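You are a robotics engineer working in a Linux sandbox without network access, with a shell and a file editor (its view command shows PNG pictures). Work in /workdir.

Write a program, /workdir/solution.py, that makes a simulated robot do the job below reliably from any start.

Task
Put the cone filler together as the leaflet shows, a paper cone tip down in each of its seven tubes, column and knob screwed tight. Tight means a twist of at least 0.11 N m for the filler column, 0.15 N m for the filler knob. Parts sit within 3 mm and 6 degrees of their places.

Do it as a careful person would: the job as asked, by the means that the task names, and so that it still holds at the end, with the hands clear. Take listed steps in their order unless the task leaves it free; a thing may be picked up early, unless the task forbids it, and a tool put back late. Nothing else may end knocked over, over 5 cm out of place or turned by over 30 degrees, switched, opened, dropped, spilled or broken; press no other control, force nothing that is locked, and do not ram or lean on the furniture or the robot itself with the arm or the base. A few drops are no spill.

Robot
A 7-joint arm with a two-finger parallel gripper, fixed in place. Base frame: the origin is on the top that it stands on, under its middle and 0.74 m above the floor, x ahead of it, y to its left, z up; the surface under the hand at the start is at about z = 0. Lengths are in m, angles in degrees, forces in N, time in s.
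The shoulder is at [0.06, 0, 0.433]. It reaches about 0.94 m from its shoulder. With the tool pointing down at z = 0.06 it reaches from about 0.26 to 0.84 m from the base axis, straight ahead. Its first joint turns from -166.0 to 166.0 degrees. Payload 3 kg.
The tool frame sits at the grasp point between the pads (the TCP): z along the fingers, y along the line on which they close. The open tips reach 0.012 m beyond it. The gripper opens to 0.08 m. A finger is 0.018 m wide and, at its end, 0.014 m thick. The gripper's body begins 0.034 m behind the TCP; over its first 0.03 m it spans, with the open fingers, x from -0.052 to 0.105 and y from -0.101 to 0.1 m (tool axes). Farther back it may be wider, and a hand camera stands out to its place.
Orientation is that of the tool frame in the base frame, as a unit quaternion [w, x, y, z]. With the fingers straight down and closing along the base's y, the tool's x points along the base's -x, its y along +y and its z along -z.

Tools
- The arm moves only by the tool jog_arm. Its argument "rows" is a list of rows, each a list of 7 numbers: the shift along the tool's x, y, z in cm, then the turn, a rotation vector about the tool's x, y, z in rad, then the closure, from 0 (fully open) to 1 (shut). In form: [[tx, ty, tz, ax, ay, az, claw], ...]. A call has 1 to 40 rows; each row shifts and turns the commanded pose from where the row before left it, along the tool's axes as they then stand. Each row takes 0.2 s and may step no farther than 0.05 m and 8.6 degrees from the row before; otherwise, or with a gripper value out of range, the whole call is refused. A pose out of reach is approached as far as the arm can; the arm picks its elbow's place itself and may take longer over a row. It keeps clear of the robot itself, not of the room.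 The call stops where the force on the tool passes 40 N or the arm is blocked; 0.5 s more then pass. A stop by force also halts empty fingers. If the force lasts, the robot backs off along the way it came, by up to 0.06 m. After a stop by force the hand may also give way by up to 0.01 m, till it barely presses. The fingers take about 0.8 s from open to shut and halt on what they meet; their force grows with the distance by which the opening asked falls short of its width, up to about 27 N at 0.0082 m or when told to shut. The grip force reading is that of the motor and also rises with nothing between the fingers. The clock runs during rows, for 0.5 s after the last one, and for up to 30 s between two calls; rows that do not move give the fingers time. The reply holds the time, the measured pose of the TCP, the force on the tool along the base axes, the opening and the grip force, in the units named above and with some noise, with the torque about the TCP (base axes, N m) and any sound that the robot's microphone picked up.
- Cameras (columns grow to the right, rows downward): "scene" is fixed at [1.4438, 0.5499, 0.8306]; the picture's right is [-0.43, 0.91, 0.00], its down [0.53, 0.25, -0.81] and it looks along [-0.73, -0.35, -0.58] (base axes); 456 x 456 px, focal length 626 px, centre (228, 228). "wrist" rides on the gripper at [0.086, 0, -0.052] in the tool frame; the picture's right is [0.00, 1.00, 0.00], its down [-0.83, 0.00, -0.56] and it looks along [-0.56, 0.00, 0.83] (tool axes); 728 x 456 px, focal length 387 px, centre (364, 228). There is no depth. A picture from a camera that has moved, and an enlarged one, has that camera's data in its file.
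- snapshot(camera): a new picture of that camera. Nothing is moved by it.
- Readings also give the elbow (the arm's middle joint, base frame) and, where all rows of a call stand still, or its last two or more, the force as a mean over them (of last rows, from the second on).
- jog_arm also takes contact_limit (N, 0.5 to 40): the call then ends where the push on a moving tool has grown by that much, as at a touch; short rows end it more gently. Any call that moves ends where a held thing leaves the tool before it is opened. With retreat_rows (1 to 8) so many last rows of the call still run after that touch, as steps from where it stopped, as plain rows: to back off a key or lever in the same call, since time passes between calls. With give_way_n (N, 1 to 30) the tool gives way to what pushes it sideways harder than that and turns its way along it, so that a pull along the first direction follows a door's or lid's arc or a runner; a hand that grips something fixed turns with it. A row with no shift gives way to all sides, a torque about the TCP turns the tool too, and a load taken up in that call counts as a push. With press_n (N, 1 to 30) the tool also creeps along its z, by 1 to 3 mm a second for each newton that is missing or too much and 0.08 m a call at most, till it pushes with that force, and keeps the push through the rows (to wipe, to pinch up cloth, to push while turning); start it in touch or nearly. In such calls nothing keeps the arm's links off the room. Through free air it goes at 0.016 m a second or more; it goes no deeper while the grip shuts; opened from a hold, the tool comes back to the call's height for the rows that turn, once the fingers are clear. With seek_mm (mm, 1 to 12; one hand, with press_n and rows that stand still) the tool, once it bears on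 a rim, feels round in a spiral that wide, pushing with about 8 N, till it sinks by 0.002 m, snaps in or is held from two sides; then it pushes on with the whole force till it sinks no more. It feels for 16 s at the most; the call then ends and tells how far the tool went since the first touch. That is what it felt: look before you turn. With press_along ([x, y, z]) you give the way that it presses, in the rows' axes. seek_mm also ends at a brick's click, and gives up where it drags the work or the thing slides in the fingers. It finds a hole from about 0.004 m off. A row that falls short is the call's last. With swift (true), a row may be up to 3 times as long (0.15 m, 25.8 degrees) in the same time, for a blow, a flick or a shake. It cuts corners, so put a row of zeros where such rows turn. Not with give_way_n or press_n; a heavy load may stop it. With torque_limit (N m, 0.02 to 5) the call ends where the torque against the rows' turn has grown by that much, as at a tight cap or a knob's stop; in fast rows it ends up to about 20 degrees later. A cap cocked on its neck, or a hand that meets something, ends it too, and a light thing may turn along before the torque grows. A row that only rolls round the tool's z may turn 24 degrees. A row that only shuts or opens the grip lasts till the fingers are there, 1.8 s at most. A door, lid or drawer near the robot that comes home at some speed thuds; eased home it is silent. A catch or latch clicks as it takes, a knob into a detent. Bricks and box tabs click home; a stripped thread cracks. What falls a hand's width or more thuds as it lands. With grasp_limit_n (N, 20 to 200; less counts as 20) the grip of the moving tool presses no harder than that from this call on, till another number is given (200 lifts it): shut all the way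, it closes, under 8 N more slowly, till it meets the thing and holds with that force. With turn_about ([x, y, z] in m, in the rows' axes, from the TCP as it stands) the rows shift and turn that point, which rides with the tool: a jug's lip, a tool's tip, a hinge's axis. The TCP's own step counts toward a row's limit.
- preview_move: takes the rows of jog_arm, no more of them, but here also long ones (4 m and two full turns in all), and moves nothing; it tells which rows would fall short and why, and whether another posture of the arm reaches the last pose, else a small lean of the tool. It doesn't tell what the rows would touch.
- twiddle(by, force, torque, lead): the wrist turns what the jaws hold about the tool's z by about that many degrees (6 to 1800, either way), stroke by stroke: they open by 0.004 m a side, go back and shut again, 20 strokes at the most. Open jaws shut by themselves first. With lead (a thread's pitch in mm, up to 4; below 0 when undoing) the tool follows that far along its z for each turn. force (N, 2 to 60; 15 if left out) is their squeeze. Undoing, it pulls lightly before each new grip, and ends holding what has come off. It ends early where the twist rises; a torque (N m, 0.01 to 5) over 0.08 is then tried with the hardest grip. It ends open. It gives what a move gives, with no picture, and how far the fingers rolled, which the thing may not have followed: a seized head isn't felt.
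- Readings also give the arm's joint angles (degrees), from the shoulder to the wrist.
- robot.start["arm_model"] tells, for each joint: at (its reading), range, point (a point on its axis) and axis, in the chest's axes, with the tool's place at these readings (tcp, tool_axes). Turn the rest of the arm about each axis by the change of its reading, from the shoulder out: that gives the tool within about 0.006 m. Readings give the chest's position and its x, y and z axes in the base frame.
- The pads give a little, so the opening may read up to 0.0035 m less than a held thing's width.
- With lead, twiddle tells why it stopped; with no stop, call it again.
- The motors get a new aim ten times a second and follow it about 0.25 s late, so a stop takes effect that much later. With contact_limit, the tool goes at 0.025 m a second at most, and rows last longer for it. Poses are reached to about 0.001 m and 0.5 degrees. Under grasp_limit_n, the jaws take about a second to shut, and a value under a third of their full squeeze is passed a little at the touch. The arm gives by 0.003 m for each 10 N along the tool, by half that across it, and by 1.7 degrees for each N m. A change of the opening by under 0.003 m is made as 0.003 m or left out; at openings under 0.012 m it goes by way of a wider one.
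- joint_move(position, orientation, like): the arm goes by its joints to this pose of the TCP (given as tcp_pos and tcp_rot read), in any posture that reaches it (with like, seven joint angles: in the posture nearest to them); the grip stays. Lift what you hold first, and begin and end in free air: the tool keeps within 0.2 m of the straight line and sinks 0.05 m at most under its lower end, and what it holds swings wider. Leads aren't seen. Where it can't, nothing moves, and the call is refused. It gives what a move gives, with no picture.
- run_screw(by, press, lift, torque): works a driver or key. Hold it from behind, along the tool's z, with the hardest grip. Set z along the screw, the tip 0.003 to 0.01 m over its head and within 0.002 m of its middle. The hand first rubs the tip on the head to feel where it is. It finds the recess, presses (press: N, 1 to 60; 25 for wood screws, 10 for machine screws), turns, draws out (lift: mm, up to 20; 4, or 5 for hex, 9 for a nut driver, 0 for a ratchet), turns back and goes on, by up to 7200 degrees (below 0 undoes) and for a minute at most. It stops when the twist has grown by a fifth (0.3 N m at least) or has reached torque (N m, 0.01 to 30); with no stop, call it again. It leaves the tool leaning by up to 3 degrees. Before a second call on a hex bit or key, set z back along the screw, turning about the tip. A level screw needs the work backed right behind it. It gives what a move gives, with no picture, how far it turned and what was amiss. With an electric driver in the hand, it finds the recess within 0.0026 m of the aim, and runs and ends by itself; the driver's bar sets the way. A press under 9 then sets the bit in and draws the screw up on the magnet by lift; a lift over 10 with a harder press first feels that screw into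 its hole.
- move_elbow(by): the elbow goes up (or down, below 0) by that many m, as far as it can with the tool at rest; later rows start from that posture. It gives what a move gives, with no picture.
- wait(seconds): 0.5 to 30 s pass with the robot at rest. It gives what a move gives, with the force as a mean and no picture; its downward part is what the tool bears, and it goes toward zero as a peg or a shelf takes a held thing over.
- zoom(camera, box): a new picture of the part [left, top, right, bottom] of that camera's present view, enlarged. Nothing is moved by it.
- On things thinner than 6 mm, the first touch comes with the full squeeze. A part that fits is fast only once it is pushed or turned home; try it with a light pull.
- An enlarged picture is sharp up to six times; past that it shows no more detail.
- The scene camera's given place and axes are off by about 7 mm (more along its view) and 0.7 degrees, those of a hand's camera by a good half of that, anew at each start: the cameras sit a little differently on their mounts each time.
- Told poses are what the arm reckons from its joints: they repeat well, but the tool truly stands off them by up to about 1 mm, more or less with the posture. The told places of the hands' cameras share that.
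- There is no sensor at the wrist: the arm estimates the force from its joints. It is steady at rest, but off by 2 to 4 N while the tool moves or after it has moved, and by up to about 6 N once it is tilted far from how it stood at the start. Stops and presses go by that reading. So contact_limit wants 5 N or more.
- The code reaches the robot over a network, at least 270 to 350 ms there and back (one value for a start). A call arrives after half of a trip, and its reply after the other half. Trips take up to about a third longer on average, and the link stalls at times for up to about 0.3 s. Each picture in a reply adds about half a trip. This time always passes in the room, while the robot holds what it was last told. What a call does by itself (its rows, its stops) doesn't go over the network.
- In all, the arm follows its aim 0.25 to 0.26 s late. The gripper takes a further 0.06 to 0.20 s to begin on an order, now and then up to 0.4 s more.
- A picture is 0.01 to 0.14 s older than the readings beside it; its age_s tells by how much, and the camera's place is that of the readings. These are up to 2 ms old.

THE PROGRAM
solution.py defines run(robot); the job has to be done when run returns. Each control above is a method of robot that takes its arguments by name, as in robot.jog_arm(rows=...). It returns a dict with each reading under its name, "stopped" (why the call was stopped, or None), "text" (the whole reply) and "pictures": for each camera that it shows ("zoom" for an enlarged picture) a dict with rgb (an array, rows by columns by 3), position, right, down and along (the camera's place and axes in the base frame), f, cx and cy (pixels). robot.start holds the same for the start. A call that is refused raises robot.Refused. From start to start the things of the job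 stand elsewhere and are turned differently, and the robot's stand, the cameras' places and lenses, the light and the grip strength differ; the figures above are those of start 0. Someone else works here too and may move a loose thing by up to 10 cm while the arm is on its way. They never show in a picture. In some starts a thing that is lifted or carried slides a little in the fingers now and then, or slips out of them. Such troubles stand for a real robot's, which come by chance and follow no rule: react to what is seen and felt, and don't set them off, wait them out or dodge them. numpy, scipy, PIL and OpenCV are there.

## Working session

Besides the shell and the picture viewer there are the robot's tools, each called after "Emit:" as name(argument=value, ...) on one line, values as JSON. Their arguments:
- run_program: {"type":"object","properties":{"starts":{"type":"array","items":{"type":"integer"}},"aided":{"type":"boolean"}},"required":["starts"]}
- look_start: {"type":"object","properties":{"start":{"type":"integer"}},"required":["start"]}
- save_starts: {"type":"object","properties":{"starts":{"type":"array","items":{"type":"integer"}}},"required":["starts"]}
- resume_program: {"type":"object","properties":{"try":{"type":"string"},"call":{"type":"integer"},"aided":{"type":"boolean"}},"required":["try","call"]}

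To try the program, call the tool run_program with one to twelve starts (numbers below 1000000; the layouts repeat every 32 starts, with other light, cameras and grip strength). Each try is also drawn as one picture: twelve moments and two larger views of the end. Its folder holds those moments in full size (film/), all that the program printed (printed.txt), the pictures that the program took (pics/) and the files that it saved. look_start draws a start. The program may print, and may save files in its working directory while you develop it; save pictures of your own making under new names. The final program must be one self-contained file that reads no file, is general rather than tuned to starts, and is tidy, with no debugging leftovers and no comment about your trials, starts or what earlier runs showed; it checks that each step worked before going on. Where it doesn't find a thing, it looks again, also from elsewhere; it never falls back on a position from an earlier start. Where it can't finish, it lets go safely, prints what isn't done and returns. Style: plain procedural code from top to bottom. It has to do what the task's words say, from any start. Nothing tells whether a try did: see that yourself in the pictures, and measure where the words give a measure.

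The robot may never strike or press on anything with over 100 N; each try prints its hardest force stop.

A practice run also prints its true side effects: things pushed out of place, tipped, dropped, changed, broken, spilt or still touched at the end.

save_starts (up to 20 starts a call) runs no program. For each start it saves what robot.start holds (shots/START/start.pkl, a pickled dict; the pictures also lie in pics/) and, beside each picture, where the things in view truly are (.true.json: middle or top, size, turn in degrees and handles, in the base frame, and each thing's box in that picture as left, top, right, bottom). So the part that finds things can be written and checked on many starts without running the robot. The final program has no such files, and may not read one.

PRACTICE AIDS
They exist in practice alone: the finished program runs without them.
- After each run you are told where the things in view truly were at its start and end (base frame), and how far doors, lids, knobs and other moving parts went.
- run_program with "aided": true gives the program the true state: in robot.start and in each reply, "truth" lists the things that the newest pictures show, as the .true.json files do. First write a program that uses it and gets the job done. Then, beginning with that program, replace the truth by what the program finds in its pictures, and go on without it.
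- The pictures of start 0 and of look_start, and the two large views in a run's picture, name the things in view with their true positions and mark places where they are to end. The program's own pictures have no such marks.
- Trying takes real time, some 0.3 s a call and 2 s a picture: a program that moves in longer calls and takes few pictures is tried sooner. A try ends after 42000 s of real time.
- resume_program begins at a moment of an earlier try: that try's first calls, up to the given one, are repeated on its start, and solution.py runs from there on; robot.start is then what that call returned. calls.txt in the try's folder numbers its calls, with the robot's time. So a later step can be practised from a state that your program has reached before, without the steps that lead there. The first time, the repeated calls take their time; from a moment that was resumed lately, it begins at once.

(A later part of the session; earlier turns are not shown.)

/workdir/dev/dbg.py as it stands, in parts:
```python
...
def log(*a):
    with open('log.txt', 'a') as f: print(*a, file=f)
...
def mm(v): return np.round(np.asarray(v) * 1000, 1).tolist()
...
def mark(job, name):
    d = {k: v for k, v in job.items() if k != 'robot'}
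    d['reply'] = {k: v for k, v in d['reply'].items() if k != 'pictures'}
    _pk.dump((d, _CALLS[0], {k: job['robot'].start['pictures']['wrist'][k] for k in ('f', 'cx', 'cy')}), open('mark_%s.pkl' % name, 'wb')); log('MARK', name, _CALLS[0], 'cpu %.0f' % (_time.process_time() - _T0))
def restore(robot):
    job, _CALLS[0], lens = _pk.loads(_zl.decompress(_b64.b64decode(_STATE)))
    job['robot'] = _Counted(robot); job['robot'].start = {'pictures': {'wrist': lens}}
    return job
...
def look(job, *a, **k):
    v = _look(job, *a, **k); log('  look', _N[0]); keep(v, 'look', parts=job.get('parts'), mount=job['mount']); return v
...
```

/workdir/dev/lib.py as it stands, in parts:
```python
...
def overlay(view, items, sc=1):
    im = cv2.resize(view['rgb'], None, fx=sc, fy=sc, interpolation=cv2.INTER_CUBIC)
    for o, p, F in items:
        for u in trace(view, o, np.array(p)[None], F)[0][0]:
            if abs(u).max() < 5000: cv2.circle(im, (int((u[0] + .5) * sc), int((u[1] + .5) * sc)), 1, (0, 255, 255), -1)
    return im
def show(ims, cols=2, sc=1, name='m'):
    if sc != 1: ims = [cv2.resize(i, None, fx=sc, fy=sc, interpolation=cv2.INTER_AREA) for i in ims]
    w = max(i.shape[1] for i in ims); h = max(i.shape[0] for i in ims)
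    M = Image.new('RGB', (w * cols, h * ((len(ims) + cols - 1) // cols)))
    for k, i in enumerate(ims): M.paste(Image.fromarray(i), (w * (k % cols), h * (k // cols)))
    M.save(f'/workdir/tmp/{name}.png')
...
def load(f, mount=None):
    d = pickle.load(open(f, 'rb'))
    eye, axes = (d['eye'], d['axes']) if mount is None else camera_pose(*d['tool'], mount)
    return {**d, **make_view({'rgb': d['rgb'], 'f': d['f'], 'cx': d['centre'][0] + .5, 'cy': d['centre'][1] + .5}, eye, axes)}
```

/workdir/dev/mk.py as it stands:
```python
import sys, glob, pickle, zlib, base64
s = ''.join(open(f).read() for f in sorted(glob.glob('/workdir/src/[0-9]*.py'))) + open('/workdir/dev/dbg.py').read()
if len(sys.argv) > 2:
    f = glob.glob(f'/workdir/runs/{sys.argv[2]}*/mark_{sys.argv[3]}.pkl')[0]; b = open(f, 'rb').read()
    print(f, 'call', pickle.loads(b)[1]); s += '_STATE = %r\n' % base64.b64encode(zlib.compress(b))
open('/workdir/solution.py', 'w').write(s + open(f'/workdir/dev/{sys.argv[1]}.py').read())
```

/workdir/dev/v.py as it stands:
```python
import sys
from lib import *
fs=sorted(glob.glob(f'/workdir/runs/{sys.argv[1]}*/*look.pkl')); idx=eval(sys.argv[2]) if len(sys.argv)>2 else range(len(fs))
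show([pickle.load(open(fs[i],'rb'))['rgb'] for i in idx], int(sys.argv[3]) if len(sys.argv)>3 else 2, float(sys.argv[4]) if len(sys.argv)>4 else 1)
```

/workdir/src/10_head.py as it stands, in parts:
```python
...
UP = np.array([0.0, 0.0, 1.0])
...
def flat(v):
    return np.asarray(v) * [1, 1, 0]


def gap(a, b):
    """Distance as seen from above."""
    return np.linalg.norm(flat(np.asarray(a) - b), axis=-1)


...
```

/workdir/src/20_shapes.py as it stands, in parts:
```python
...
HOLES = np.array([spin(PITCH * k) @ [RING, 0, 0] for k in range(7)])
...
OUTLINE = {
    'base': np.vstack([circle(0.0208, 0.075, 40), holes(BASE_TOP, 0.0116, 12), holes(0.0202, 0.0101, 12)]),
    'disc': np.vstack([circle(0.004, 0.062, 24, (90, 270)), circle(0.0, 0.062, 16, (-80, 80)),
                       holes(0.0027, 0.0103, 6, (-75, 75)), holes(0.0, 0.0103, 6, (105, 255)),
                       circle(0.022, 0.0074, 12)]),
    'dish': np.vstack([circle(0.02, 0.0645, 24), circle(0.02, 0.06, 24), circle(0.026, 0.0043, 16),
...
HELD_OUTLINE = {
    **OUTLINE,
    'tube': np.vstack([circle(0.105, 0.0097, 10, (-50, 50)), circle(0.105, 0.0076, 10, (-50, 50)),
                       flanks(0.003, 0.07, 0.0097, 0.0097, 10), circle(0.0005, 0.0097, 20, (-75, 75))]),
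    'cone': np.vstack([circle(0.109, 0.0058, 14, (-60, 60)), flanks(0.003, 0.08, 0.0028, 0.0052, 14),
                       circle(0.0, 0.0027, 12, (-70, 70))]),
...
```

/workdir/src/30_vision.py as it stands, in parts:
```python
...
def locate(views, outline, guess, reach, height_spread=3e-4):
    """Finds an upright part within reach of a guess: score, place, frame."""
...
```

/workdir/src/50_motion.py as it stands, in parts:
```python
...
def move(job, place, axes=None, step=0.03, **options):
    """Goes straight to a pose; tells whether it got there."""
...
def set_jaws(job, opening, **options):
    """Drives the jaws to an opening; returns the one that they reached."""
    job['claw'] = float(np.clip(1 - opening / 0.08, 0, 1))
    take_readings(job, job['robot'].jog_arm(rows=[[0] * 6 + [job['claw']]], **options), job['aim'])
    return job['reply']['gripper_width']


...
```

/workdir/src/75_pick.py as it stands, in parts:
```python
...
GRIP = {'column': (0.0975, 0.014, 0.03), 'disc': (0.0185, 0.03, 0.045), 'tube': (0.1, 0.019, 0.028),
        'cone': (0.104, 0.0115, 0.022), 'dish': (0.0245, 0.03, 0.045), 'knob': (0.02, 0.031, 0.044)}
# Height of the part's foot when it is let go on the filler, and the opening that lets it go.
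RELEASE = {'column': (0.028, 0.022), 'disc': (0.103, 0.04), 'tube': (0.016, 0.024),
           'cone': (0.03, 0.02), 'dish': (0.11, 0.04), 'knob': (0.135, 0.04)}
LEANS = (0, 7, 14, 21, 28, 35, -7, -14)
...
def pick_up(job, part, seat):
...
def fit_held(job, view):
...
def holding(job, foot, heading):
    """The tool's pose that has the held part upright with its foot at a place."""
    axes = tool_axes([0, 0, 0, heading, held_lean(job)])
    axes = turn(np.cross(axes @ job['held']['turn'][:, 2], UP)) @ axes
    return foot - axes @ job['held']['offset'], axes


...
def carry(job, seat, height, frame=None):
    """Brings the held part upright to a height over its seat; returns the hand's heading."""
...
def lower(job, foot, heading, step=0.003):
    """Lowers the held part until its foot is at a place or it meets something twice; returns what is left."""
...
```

View /workdir/tmp/m.png

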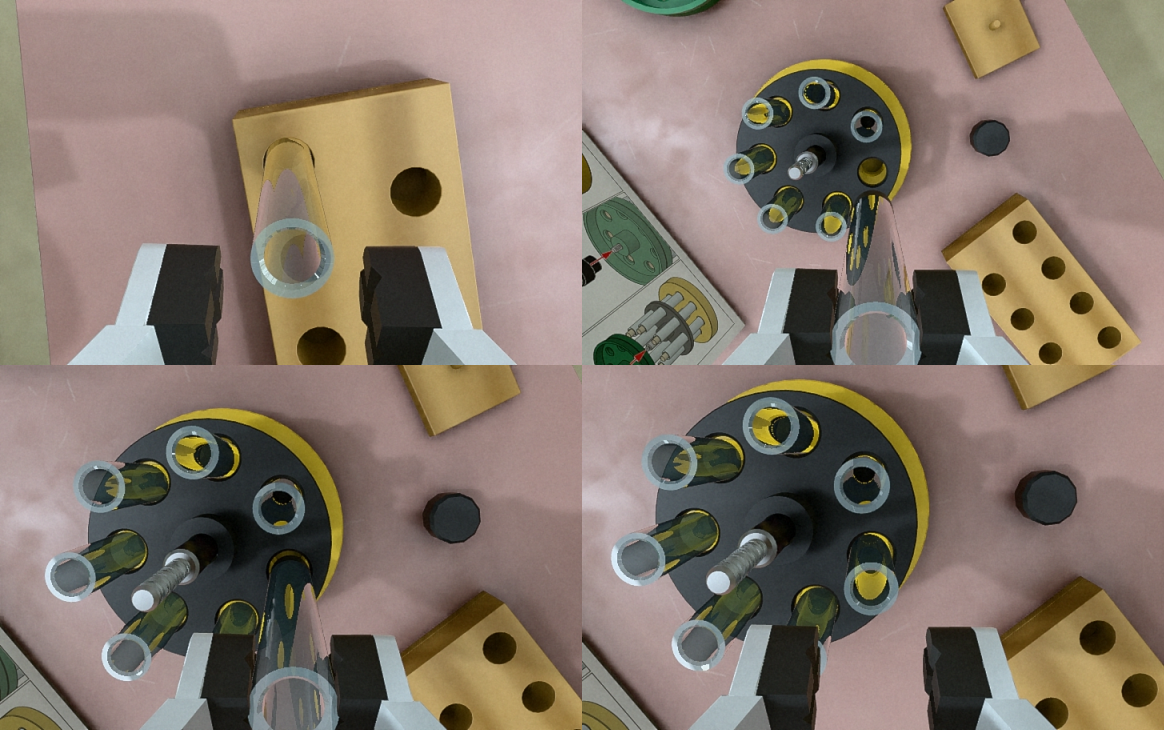

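```bash
cd /workdir && cat > dev/t6.py <<'EOF'
from lib import *
fs=sorted(glob.glob('../runs/022_start1/*look.pkl')); ims=[]
for i in (2,3,7):
    v=load(fs[i]); h=next(p for p in load(fs[2 if i<5 else 7])['parts'] if p['state']=='held'); place,axes=v['tool']; O=HELD_OUTLINE['tube']
    ims+= [overlay(v,[(O,place+axes@h['offset'],axes@h['turn'])],2)[200:,480:980]]
show(ims,3)
EOF
cd dev; python3 t6.py; sed -n '/#281/,/#301/p' ../runs/022*/log.txt | grep '#' | cut -c1-170
```

```text
(no output)
```

View /workdir/tmp/m.png

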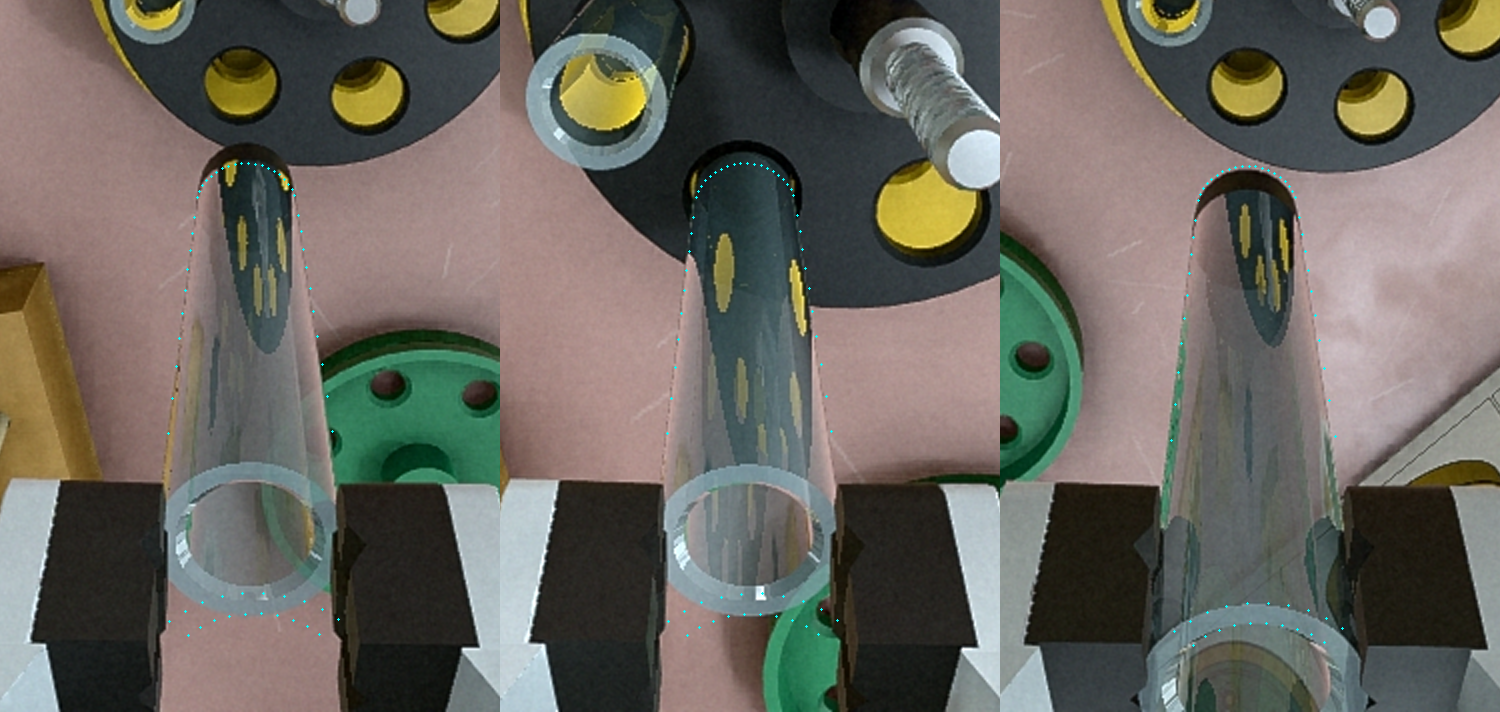

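```bash
cd /workdir && head -36 runs/022*/log.txt | grep '#' | cut -c1-190
```

```text
  #277 jog_ t649 [113.4, -529.7, 176.2, -0.4, 14.7] q [-78, 24, -4, 128, -25, 32, -60] F [0.2, -1.2, -0.5] M [0.05, 0.0, -0.18] w 0.0286 0.2  
  #278 join t652 [113.7, -530.0, 279.9, -0.3, 14.9] q [-78, 11, -3, 128, -20, 45, -66] F [0.5, 0.3, -1.0] M [-0.06, 0.06, -0.13] w 0.0286 0.1  
  #279 join t655 [132.7, -714.2, 265.6, -60.5, 14.2] q [-81, 50, -3, 64, -3, 78, -22] F [-1.3, 1.4, -1.9] M [-0.12, -0.01, -0.14] w 0.0286 0.0  
  #280 join t656 [132.4, -714.5, 176.1, -60.3, 14.1] q [-80, 58, -4, 65, -2, 71, -21] F [0.6, 1.0, -1.0] M [-0.14, 0.07, -0.05] w 0.0286 0.2  
  #282 jog_ t658 [132.1, -714.2, 135.2, -60.3, 14.1] q [-80, 62, -4, 64, -2, 68, -21] F [-2.1, 0.0, -0.7] M [-0.04, -0.06, -0.2] w 0.0286 0.0  
  #284 jog_ t661 [132.1, -713.8, 106.1, -60.3, 14.1] q [-80, 65, -4, 62, -2, 66, -21] F [0.2, 0.2, 1.5] M [-0.02, -0.03, 0.12] w 0.0286 0.1  
  #285 jog_ t663 [132.2, -713.7, 106.2, -60.3, 14.1] q [-80, 65, -4, 62, -2, 66, -21] F [-0.8, -1.0, 0.6] M [0.08, -0.19, -0.01] w 0.0176 35.2  
  #286 jog_ t664 [131.9, -713.5, 141.0, -60.3, 14.1] q [-80, 61, -4, 64, -2, 68, -21] F [0.5, 0.0, -2.7] M [-0.01, -0.05, -0.27] w 0.0168 35.1  
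  #287 join t666 [132.3, -713.4, 279.7, -60.3, 14.1] q [-81, 49, -3, 64, -4, 80, -22] F [0.4, -0.1, -2.5] M [-0.09, -0.07, -0.01] w 0.0168 34.7  
  #288 join t670 [96.6, -496.7, 280.2, 82.0, 14.1] q [-94, 2, 8, 147, -10, 18, -159] F [0.6, -0.8, -0.5] M [0.19, -0.12, -0.24] w 0.0168 35.2  
  #289 join t672 [96.8, -496.7, 264.5, 82.0, 14.1] q [-94, 4, 8, 147, -12, 15, -157] F [-0.8, 0.0, 1.2] M [-0.02, -0.21, -0.04] w 0.0168 35.5  
  #291 jog_ t674 [97.1, -495.3, 174.8, 82.4, 14.1] q [-91, 20, 0, 144, -33, 3, -140] F [-1.2, 1.1, 0.4] M [-0.17, -0.19, -0.02] w 0.0168 34.9  
  #293 jog_ t676 [97.1, -495.5, 170.8, 82.0, 12.9] q [-93, 20, 2, 143, -31, 5, -142] F [-0.4, 0.4, 0.6] M [-0.15, -0.08, 0.08] w 0.0168 34.9  
  #294 jog_ t678 [97.2, -495.3, 155.0, 82.0, 12.9] q [-90, 23, -1, 142, -33, 2, -140] F [0.3, -1.4, 0.0] M [-0.01, -0.03, 0.06] w 0.0168 34.9  
  #295 jog_ t680 [96.0, -495.8, 127.6, 82.0, 12.9] q [-86, 28, -5, 140, -35, -1, -137] F [-1.6, 1.1, 0.4] M [-0.03, -0.28, 0.07] w 0.0168 34.7  
  #296 jog_ t681 [96.3, -496.3, 127.6, 82.0, 12.9] q [-86, 28, -5, 140, -35, -1, -137] F [-1.1, 1.0, 0.7] M [-0.03, -0.12, 0.01] w 0.0168 35.0 NOT stopped in row 3: the force on the tool cha
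  #297 jog_ t682 [96.5, -496.5, 129.2, 82.0, 12.9] q [-86, 28, -5, 140, -35, -1, -137] F [0.0, 1.8, -0.2] M [-0.15, 0.0, -0.04] w 0.0168 34.9  
  #298 jog_ t684 [96.4, -496.8, 127.3, 82.0, 12.9] q [-86, 28, -5, 140, -35, -1, -137] F [-0.7, 0.8, 0.2] M [-0.06, -0.19, -0.05] w 0.0168 35.1 NOT stopped in row 3: the force on the tool ch
  #299 jog_ t685 [96.0, -496.2, 129.4, 82.0, 13.0] q [-87, 28, -4, 140, -35, -1, -137] F [0.1, -0.3, -0.3] M [-0.08, -0.22, -0.11] w 0.0168 35.0  
  #300 jog_ t686 [96.0, -496.3, 129.3, 82.5, 13.0] q [-87, 28, -4, 140, -35, -1, -138] F [-0.4, 0.4, -0.2] M [-0.04, -0.14, -0.19] w 0.0237 0.0  
```

```bash
cd /workdir && sed -i "s/'cone': (0.104, 0.0115, 0.022)/'cone': (0.092, 0.0115, 0.022)/; s/'cone': (0.03, 0.02)/'cone': (0.045, 0.02)/" src/75_pick.py && cat > dev/x10.py <<'EOF'
def run(robot):
    job = restore(robot); robot = job['robot']
    base = job['parts'][0]
    for k, sq in enumerate((0.0112, 0.0105, 0.0098)):
        job['squeeze'] = sq
        part = min((p for p in job['parts'] if p['kind'] == 'cone' and p['state'] == 'loose'), key=lambda p: gap(p['place'], base['place']))
        seat = base['place'] + base['frame'] @ HOLES[k]
        pick_up(job, part, seat)
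        h = carry(job, seat, 0.165)
        v = look(job, job['place'] - UP * 0.06, 1.2); fit_held(job, v)
        move(job, *holding(job, flat(seat) + UP * 0.122, h))
        v = look(job, job['place'] - UP * 0.06, 1.2); fit_held(job, v)
        sc, p, F = locate([v], OUTLINE['tube'], flat(seat) + UP * 0.01, 0.004); log('tube', round(sc, 2), mm(p - seat))
        move(job, *holding(job, flat(p) + UP * 0.12, h))
        log('left', lower(job, flat(p) + UP * 0.045, h, 0.005))
        set_jaws(job, 0.02)
        move(job, job['aim'][0] + UP * 0.04)
        v = look(job, flat(seat) + UP * 0.1, 2)
        sc, p, F = locate([v], OUTLINE['cone'][:28], flat(seat) + UP * 0.01, 0.003, 0.003); log('CONE', round(sc, 2), mm(p - seat))
        part.update(state='set', place=flat(seat) + UP * 0.01); job['held'] = None
        mark(job, 'cone%d' % k)
EOF
python3 dev/mk.py x10 022 tube6
```

```text
/workdir/runs/022_start1/mark_tube6.pkl call 426
```

Emit:
resume_program(try="022_start1", call=426)

```text
start 1: the program ran to its end; ended at 999 s after 65 calls; force stops 0; side effects: none; picture: runs/023_start1/film.png
truly, at the start (base frame, m): filler base middle [0.07, -0.529, 0.017], turned 13.0 degrees; guide disc middle [-0.017, -0.754, 0.011], turned -25.0 degrees; cone tube middle [0.196, -0.81, 0.059], turned 98.0 degrees; paper cone middle [0.254, -0.393, 0.061], turned 92.0 degrees; cone tube middle [0.19, -0.768, 0.059], turned 98.0 degrees; paper cone middle [0.252, -0.351, 0.061], turned 92.0 degrees; cone tube middle [0.184, -0.726, 0.059], turned 98.0 degrees; paper cone middle [0.25, -0.309, 0.061], turned 92.0 degrees; cone tube middle [0.179, -0.685, 0.059], turned 98.0 degrees; paper cone middle [0.249, -0.267, 0.061], turned 92.0 degrees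; cone tube middle [0.143, -0.796, 0.059], turned 98.0 degrees; paper cone middle [0.203, -0.374, 0.061], turned 92.0 degrees; cone tube middle [0.138, -0.754, 0.059], turned 98.0 degrees; paper cone middle [0.201, -0.332, 0.061], turned 92.0 degrees; cone tube middle [0.132, -0.712, 0.059], turned 98.0 degrees; paper cone middle [0.2, -0.29, 0.061], turned 92.0 degrees
truly, at the end (base frame, m): filler base middle [0.07, -0.529, 0.017], turned 13.0 degrees; guide disc middle [0.071, -0.529, 0.073], turned 64.0 degrees; cone tube middle [0.097, -0.563, 0.063], turned -111.0 degrees; paper cone middle [0.096, -0.497, 0.069], turned 73.0 degrees; cone tube middle [0.031, -0.547, 0.063], turned -94.0 degrees; paper cone middle [0.252, -0.351, 0.061], turned 92.0 degrees; cone tube middle [0.061, -0.488, 0.063], turned 161.0 degrees; paper cone middle [0.25, -0.309, 0.061], turned 92.0 degrees; cone tube middle [0.113, -0.53, 0.063], turned 22.0 degrees; paper cone middle [0.249, -0.267, 0.061], turned 92.0 degrees; cone tube middle [0.06, -0.571, 0.063], turned -135.0 degrees; paper cone middle [0.114, -0.531, 0.069], turned 129.0 degrees; cone tube middle [0.032, -0.51, 0.063], turned -176.0 degrees; paper cone middle [0.061, -0.488, 0.069], turned 94.0 degrees; cone tube middle [0.097, -0.495, 0.063], turned -118.0 degrees; paper cone middle [0.2, -0.29, 0.061], turned 92.0 degrees
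```

```bash
cd /workdir && grep -E '^[a-zA-Z]|NOT|REF|TEXT' runs/023*/log.txt | grep -v 'left 0.0$' | sed 's/np.float64//g' | cut -c1-110; grep -o ' w 0.0[01].*' runs/023*/log.txt | tr '\n' ' ';  cd dev; python3 v.py 023 "[3,4,-2,-1]" 2 0.9
```

```text
grips [((4.4), [-69.0, 0.0]), ((4.5), [-105.0, 0.0]), ((4.5), [-57.0, 0.0])]
sight cone 0.77 [-0.1, 0.5, 0.3] [203.5, -375.2, 6.3]
sight cone 0.84 [0.1, -0.5, 0.1] [203.5, -375.7, 6.4]
ends [((2.2), [-36.0, 0.0]), ((2.2), [-24.0, 0.0]), ((2.2), [-48.0, 0.0])]
held [0.0, -0.5, 0.1] [0.02 0.79 0.01] 0.68 offset [0.7, -0.5, 92.5] score [0.56]
held [0.0, -0.2, 0.1] [-0.39  1.72  0.05] 0.62 offset [3.5, -0.1, 92.6] score [0.79]
tube 0.56 [0.2, -0.5, 10.1]
CONE 0.78 [-0.8, -0.2, 16.4]
MARK cone0 447 cpu 2
grips [((3.2), [-76.0, 0.0]), ((3.2), [-88.0, 0.0]), ((3.2), [-64.0, 0.0])]
sight cone 0.75 [-0.5, 1.1, 0.4] [254.4, -394.0, 6.4]
sight cone 0.93 [0.7, -2.9, -2.3] [255.1, -396.9, 4.1]
ends [((2.0), [-86.0, 0.0]), ((2.0), [-98.0, 0.0]), ((2.1), [-110.0, 0.0])]
held [0.0, -0.1, 0.1] [0.02 1.31 0.  ] 0.92 offset [2.7, -0.1, 92.7] score [0.88]
held [0.0, 0.1, 0.1] [ 0.06 -0.08  0.01] 0.98 offset [2.6, -0.1, 92.8] score [0.86]
tube 0.62 [0.0, 0.6, 10.4]
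CONE 0.74 [-0.3, -3.7, 9.9]
MARK cone1 469 cpu 4
grips [((4.6), [-67.0, 0.0]), ((4.8), [-43.0, 0.0]), ((4.9), [-55.0, 0.0])]
sight cone 0.81 [-1.2, 0.3, 0.5] [201.8, -332.9, 6.5]
sight cone 0.83 [0.3, -1.5, -1.8] [202.0, -334.4, 4.6]
ends [((2.3), [-66.0, 0.0]), ((2.3), [-54.0, 0.0]), ((2.4), [-42.0, 0.0])]
held [0.0, -0.5, -0.0] [-0.28  0.54  0.03] 0.95 offset [-0.0, -0.1, 92.0] score [0.85]
held [0.0, -0.0, 0.0] [-0.03 -0.07  0.01] 0.92 offset [-0.1, -0.1, 92.0] score [0.79]
tube 0.63 [-0.1, -0.4, 10.3]
CONE 0.85 [-0.2, 0.1, 14.1]
MARK cone2 491 cpu 6
 w 0.0113 0.0    w 0.0113 0.0    w 0.0113 0.0    w 0.0113 0.0    w 0.0113 0.0    w 0.0113 0.1    w 0.0113 0.1    w 0.0113 0.1    w 0.0109 1.8    w 0.0109 2.3    w 0.0109 1.8    w 0.0109 2.3    w 0.0109 1.9    w 0.0109 2.2    w 0.0109 1.8    w 0.0109 1.7    w 0.0109 2.3    w 0.0199 0.2    w 0.0199 0.2    w 0.0109 17.1    w 0.0109 17.1    w 0.0109 17.4    w 0.0109 17.3    w 0.0109 17.6    w 0.0109 17.6    w 0.0109 17.4    w 0.0109 17.0    w 0.0199 0.1    w 0.0199 0.0   
```

View /workdir/tmp/m.png

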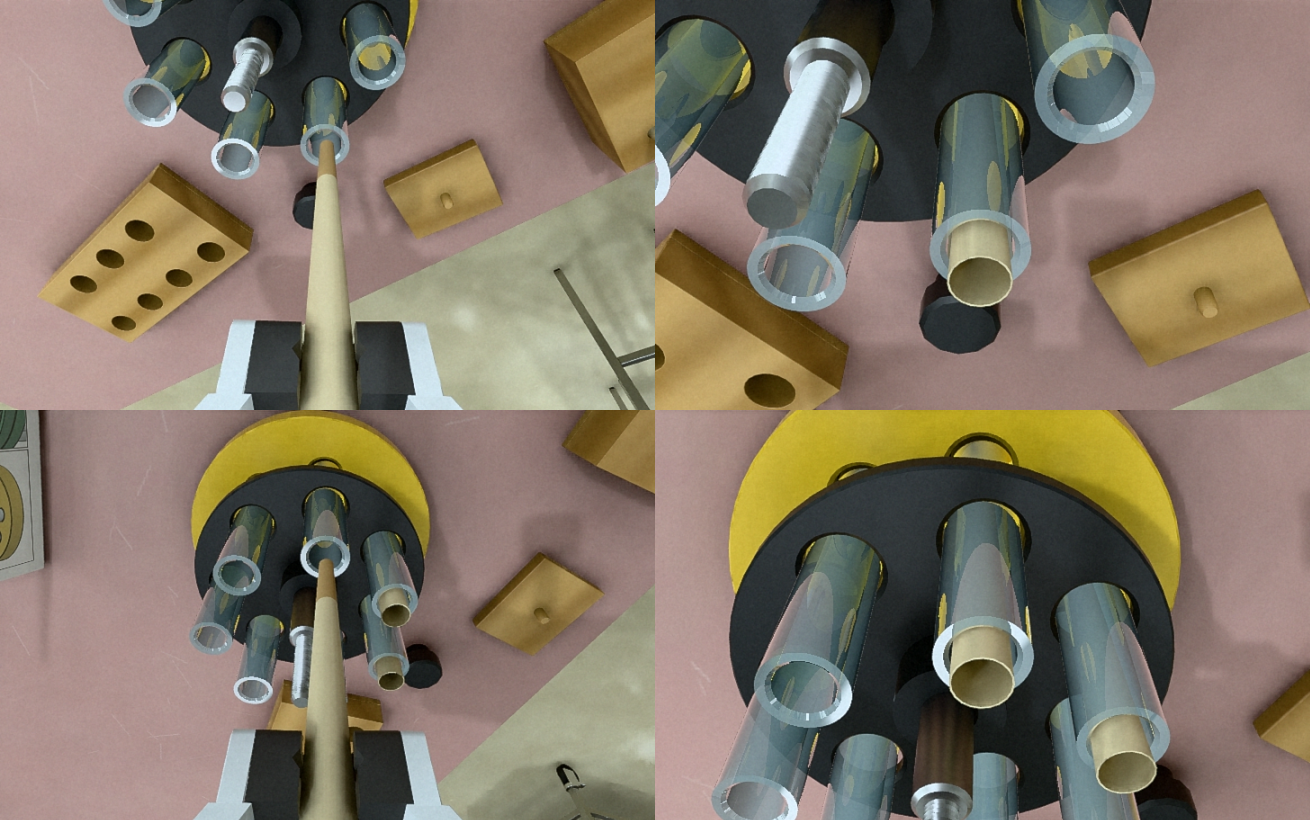

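```bash
cd /workdir; ls; ls src dev; wc -l src/*; cat src/10_head.py src/20_shapes.py src/30_vision.py
```

```text
dev
pics
runs
shots
solution.py
src
start0
tmp
dev:
dbg.py
g1.py
g2.py
g3.py
g4.py
g5.py
g6.py
g7.py
g8.py
g9.py
geo.py
kin.py
lib.py
mk.py
mont.py
t1.py
t2.py
t3.py
t4.py
t5.py
t6.py
t7.py
v.py
x1.py
x10.py
x2.py
x3.py
x4.py
x5.py
x6.py
x7.py
x8.py
x9.py
xlib.py

src:
10_head.py
20_shapes.py
30_vision.py
40_arm.py
50_motion.py
55_room.py
60_survey.py
70_work.py
75_pick.py
   43 src/10_head.py
   52 src/20_shapes.py
  150 src/30_vision.py
  126 src/40_arm.py
  100 src/50_motion.py
   73 src/55_room.py
   87 src/60_survey.py
   48 src/70_work.py
  148 src/75_pick.py
  827 total
"""Puts the cone filler together: column, guide disc, tubes, cones, dish, knob."""
import cv2
import numpy as np
from scipy import ndimage
from scipy.optimize import least_squares
from scipy.spatial.transform import Rotation

UP = np.array([0.0, 0.0, 1.0])
LEVEL = np.eye(3)


class Trouble(Exception):
    """A step did not work out."""


def unit(v):
    return v / np.maximum(np.linalg.norm(v, axis=-1, keepdims=True), 1e-12)


def turn(vector):
    return Rotation.from_rotvec(vector).as_matrix()


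def spin(degrees):
    return turn(UP * np.radians(degrees))


def flat(v):
    return np.asarray(v) * [1, 1, 0]


def gap(a, b):
    """Distance as seen from above."""
    return np.linalg.norm(flat(np.asarray(a) - b), axis=-1)


def bearing(v):
    return np.degrees(np.arctan2(v[1], v[0]))


def wrap(degrees, period=360.0):
    return (degrees + period / 2) % period - period / 2


# ---------------------------------------------------------------- the parts' shapes
# Every part is round. Its origin is the middle of its foot and its z is its axis. An outline is
# a table of edge points: place and tangent in a frame whose x faces the camera, and the offset
# of the hole that the point belongs to.

RING, PITCH = 0.043, 360 / 7
HOLES = np.array([spin(PITCH * k) @ [RING, 0, 0] for k in range(7)])
BASE_TOP = 0.022


def circle(z, radius, count, arc=(0, 360), offset=(0, 0, 0)):
    a = np.radians(arc[0] + (np.arange(count) + 0.5) / count * (arc[1] - arc[0]))
    c, s, o = np.cos(a), np.sin(a), np.zeros(count)
    return np.c_[radius * c, radius * s, o + z, -s, c, o, np.tile(offset, (count, 1))]


def holes(z, radius, count, arc=(0, 360)):
    return np.vstack([circle(z, radius, count, arc, hole) for hole in HOLES])


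def flanks(low, high, low_radius, high_radius, count):
    z, r, o = np.linspace(low, high, count), np.linspace(low_radius, high_radius, count), np.zeros(count)
    slope = (high_radius - low_radius) / (high - low)
    return np.vstack([np.c_[o, side * r, z, o, o + side * slope, o + 1, o, o, o] for side in (-1, 1)])


OUTLINE = {
    'base': np.vstack([circle(0.0208, 0.075, 40), holes(BASE_TOP, 0.0116, 12), holes(0.0202, 0.0101, 12)]),
    'disc': np.vstack([circle(0.004, 0.062, 24, (90, 270)), circle(0.0, 0.062, 16, (-80, 80)),
                       holes(0.0027, 0.0103, 6, (-75, 75)), holes(0.0, 0.0103, 6, (105, 255)),
                       circle(0.022, 0.0074, 12)]),
    'dish': np.vstack([circle(0.02, 0.0645, 24), circle(0.02, 0.06, 24), circle(0.026, 0.0043, 16),
                       circle(0.026, 0.015, 16), holes(0.010, 0.0091, 8), holes(0.008, 0.0071, 8)]),
    'knob': np.vstack([circle(0.023, 0.0157, 30, (70, 290)), circle(0.025, 0.0137, 20),
                       circle(0.0, 0.011, 6, (-40, 40))]),
    'column': np.vstack([circle(0.13, 0.003, 12), circle(0.1288, 0.004, 8, (90, 270)),
                         flanks(0.099, 0.126, 0.004, 0.004, 8), flanks(0.045, 0.089, 0.007, 0.007, 12),
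                         circle(0.093, 0.007, 8, (-70, 70)), circle(0.0942, 0.0058, 8, (-70, 70)),
                         circle(0.04, 0.0114, 10, (-100, 100)), circle(0.04, 0.007, 6, (-70, 70))]),
    'tube': np.vstack([circle(0.105, 0.0097, 28), circle(0.105, 0.0076, 12), circle(0.104, 0.0066, 12),
                       flanks(0.06, 0.1, 0.0097, 0.0097, 6)]),
    'cone': np.vstack([circle(0.109, 0.0058, 28), flanks(0.06, 0.103, 0.0046, 0.0059, 8)]),
}
# In the hand, slim parts show their whole length, and the pads hide the sides of their tops.
HELD_OUTLINE = {
    **OUTLINE,
    'tube': np.vstack([circle(0.105, 0.0097, 10, (-50, 50)), circle(0.105, 0.0076, 10, (-50, 50)),
                       flanks(0.003, 0.07, 0.0097, 0.0097, 10), circle(0.0005, 0.0097, 20, (-75, 75))]),
    'cone': np.vstack([circle(0.109, 0.0058, 14, (-60, 60)), flanks(0.003, 0.08, 0.0028, 0.0052, 14),
                       circle(0.0, 0.0027, 12, (-70, 70))]),
}

# ---------------------------------------------------------------- pictures

def make_view(picture, eye, axes):
    """A picture with its camera and a field that holds the direction of its edges."""
    smooth = cv2.GaussianBlur(np.sqrt(picture['rgb'].astype(np.float32) + 4), (0, 0), 0.9)
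    gx, gy = cv2.Sobel(smooth, cv2.CV_32F, 1, 0) / 8, cv2.Sobel(smooth, cv2.CV_32F, 0, 1) / 8
    xx, yy, xy = (gx * gx).sum(2), (gy * gy).sum(2), (gx * gy).sum(2)
    grain = float(np.sqrt(np.percentile(xx + yy, 40)))
    field = np.dstack([xx - yy, 2 * xy]) / (xx + yy + (0.08 + 2.5 * grain) ** 2)[..., None]
    return {'rgb': picture['rgb'], 'smooth': smooth, 'field': field.astype(np.float32), 'grain': grain,
            'eye': eye, 'axes': axes, 'f': picture['f'], 'centre': np.array([picture['cx'], picture['cy']]) - 0.5}


def told_axes(picture):
    return Rotation.from_matrix(np.array([picture['right'], picture['down'], picture['along']]).T).as_matrix()


def project(view, points):
    local = (points - view['eye']) @ view['axes']
    return local[..., :2] / np.maximum(local[..., 2:], 1e-3) * view['f'] + view['centre']


def inside(view, pixels, border=2):
    height, width = view['rgb'].shape[:2]
    return ((pixels > border) & (pixels < [width - 1 - border, height - 1 - border])).all(-1)


def sample(image, pixels):
    pixels = np.clip(pixels, -10, 10000).astype(np.float32)
    return cv2.remap(image, pixels[..., 0], pixels[..., 1], cv2.INTER_LINEAR, borderMode=cv2.BORDER_REPLICATE)


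def trace(view, outline, places, frame):
    """Pixels and edge normals of an outline, for the part standing at each of these places."""
    axis = frame[:, 2]
    front = view['eye'] - places
    front = front - np.outer(front @ axis, axis)
    facing = np.stack([unit(front), np.cross(axis, unit(front)), np.broadcast_to(axis, front.shape)], 1)
    sine = np.minimum(abs(outline[:, 1] * outline[:, 5]) / (np.linalg.norm(front, axis=1)[:, None] + 1e-9), 0.6)
    widened = outline[:, :3] * np.stack([1 + 0 * sine, (1 - sine ** 2) ** -0.5, 1 + 0 * sine], -1)
    points = places[:, None] + widened @ facing + outline[:, 6:] @ frame.T
    pixels = project(view, points)
    tangents = unit(project(view, points + outline[:, 3:6] @ facing * 1e-4) - pixels)
    return pixels, tangents[..., ::-1] * [1, -1]


def match(views, outline, places, frame=LEVEL):
    """How well the pictures' edges agree with the outline at each place: about 0 (not) to 1."""
    places = np.atleast_2d(places)
    total, weight = np.zeros(len(places)), np.zeros(len(places))
    for view in views:
        for first in range(0, len(places), 4000):
            batch = slice(first, first + 4000)
            pixels, n = trace(view, outline, places[batch], frame)
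            field, seen = sample(view['field'], pixels), inside(view, pixels)
            agree = field[..., 0] * (n[..., 0] ** 2 - n[..., 1] ** 2) + field[..., 1] * 2 * n[..., 0] * n[..., 1]
            total[batch] += (agree * seen).mean(1)
            weight[batch] += seen.mean(1)
    return total / np.maximum(weight, 0.6 * len(views))


def grid(middle, reach, step):
    ticks = np.arange(-round(reach / step), round(reach / step) + 1) * step
    x, y = np.meshgrid(ticks, ticks, indexing='ij')
    return np.stack([x, y, 0 * x], -1) + middle


def search(views, outline, places, frame=LEVEL):
    """The best of these places, with the best turn of a ring of holes: score, place, frame."""
    places, in_hole = places.reshape(-1, 3), outline[:, 6:].any(1)
    best = (-1.0, places[0], frame)
    if in_hole.any():
        places = places[np.argsort(-match(views, outline[~in_hole], places, frame))[:60]]
    for angle in np.arange(0, PITCH, PITCH / 17) if in_hole.any() else [0]:
        scores = match(views, outline, places, frame @ spin(angle))
        if scores.max() > best[0]:
            best = (scores.max(), places[scores.argmax()], frame @ spin(angle))
    return best


def nearest_edges(view, pixels, normals, reach):
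    """For each pixel, the strongest edge nearby along its normal, and whether there is one."""
    steps = np.arange(-reach - 1, reach + 1.01, 0.5)
    profile = sample(view['smooth'], pixels[:, None] + normals[:, None] * steps[:, None])
    slope, steps = np.linalg.norm(profile[:, 2:] - profile[:, :-2], axis=2), steps[1:-1]
    slope = ndimage.gaussian_filter1d(slope, 1.0, axis=1, mode='nearest')
    middle = slope[:, 1:-1]
    peak = (middle >= slope[:, :-2]) & (middle > slope[:, 2:]) & (middle > 0.05 + 1.5 * view['grain'])
    merit = np.where(peak, np.sqrt(middle) * np.exp(-(steps[1:-1] / reach) ** 2), 0)
    rows, k = np.arange(len(pixels)), merit.argmax(1) + 1
    a, b, c = slope[rows, k - 1], slope[rows, k], slope[rows, k + 1]
    shift = steps[k] + np.clip(0.25 * (a - c) / np.minimum(a - 2 * b + c, -1e-6), -0.25, 0.25)
    return pixels + normals * shift[:, None], (merit.max(1) > 0) & inside(view, pixels)


def fit_edges(scene, guess, spread, reaches=(4, 2.5, 1.5, 1.5)):
    """Adjusts numbers until the outlines that scene(numbers) lists lie on the pictures' edges.

    scene gives (view, outline, place, frame) entries; spread is how far off each guess may be.
    Returns the numbers and the share of the outlines' points that found their edge.
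    """
    guess, spread = np.array(guess, float), np.array(spread, float)

    def traces(scaled):
        return [(view, *(part[0] for part in trace(view, outline, place[None], frame)))
                for view, outline, place, frame in scene(guess + scaled * spread)]

    def misses(scaled):
        return np.concatenate([((pixels - edge) * normals).sum(1)[found] for (_, pixels, _), (normals, edge, found)
                               in zip(traces(scaled), targets)])

    def tempered(scaled):
        miss = misses(scaled) * 3 / reach
        return np.r_[np.sign(miss) * np.sqrt(np.log1p(miss ** 2)) * reach / 3, scaled * 0.5]

    scaled = np.zeros(len(guess))
    for reach in reaches:
        targets = [(normals, *nearest_edges(view, pixels, normals, reach)) for view, pixels, normals in traces(scaled)]
        scaled = least_squares(tempered, scaled, max_nfev=12).x
    shown = sum(inside(view, pixels).sum() for view, pixels, _ in traces(scaled))
    return guess + scaled * spread, (abs(misses(scaled)) < 1.0).sum() / max(shown, 1)


def refine(views, outline, place, frame=LEVEL, height_spread=3e-4):
    """An upright part's place and turn, from a near guess: share of edges found, place, frame."""
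    numbers, share = fit_edges(lambda v: [(view, outline, v[:3], frame @ spin(v[3])) for view in views],
                               [*place, 0], [0.003, 0.003, height_spread, 3])
    return share, numbers[:3], frame @ spin(numbers[3])


def shrink(view, place, grain):
    """The view reduced so that a pixel spans about this length at the place."""
    scale = np.linalg.norm(place - view['eye']) / view['f'] / grain
    if scale > 0.85:
        return view
    rgb = cv2.resize(view['rgb'], None, fx=scale, fy=scale, interpolation=cv2.INTER_AREA)
    cx, cy = (view['centre'] + 0.5) * scale
    return make_view({'rgb': rgb, 'f': view['f'] * scale, 'cx': cx, 'cy': cy}, view['eye'], view['axes'])


def locate(views, outline, guess, reach, height_spread=3e-4):
    """Finds an upright part within reach of a guess: score, place, frame."""
    grain = 0.001 if abs(outline[:, :2]).max() > 0.03 else 0.0005
    coarse = [shrink(view, guess + UP * outline[:, 2].max(), grain) for view in views]
    _, place, frame = search(coarse, outline, grid(guess, reach, 1.5 * grain))
    _, place, frame = refine(coarse, outline, place, frame, height_spread)
    _, place, frame = refine(views, outline, place, frame, height_spread)
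    return match(coarse, outline, place, frame)[0], place, frame
```

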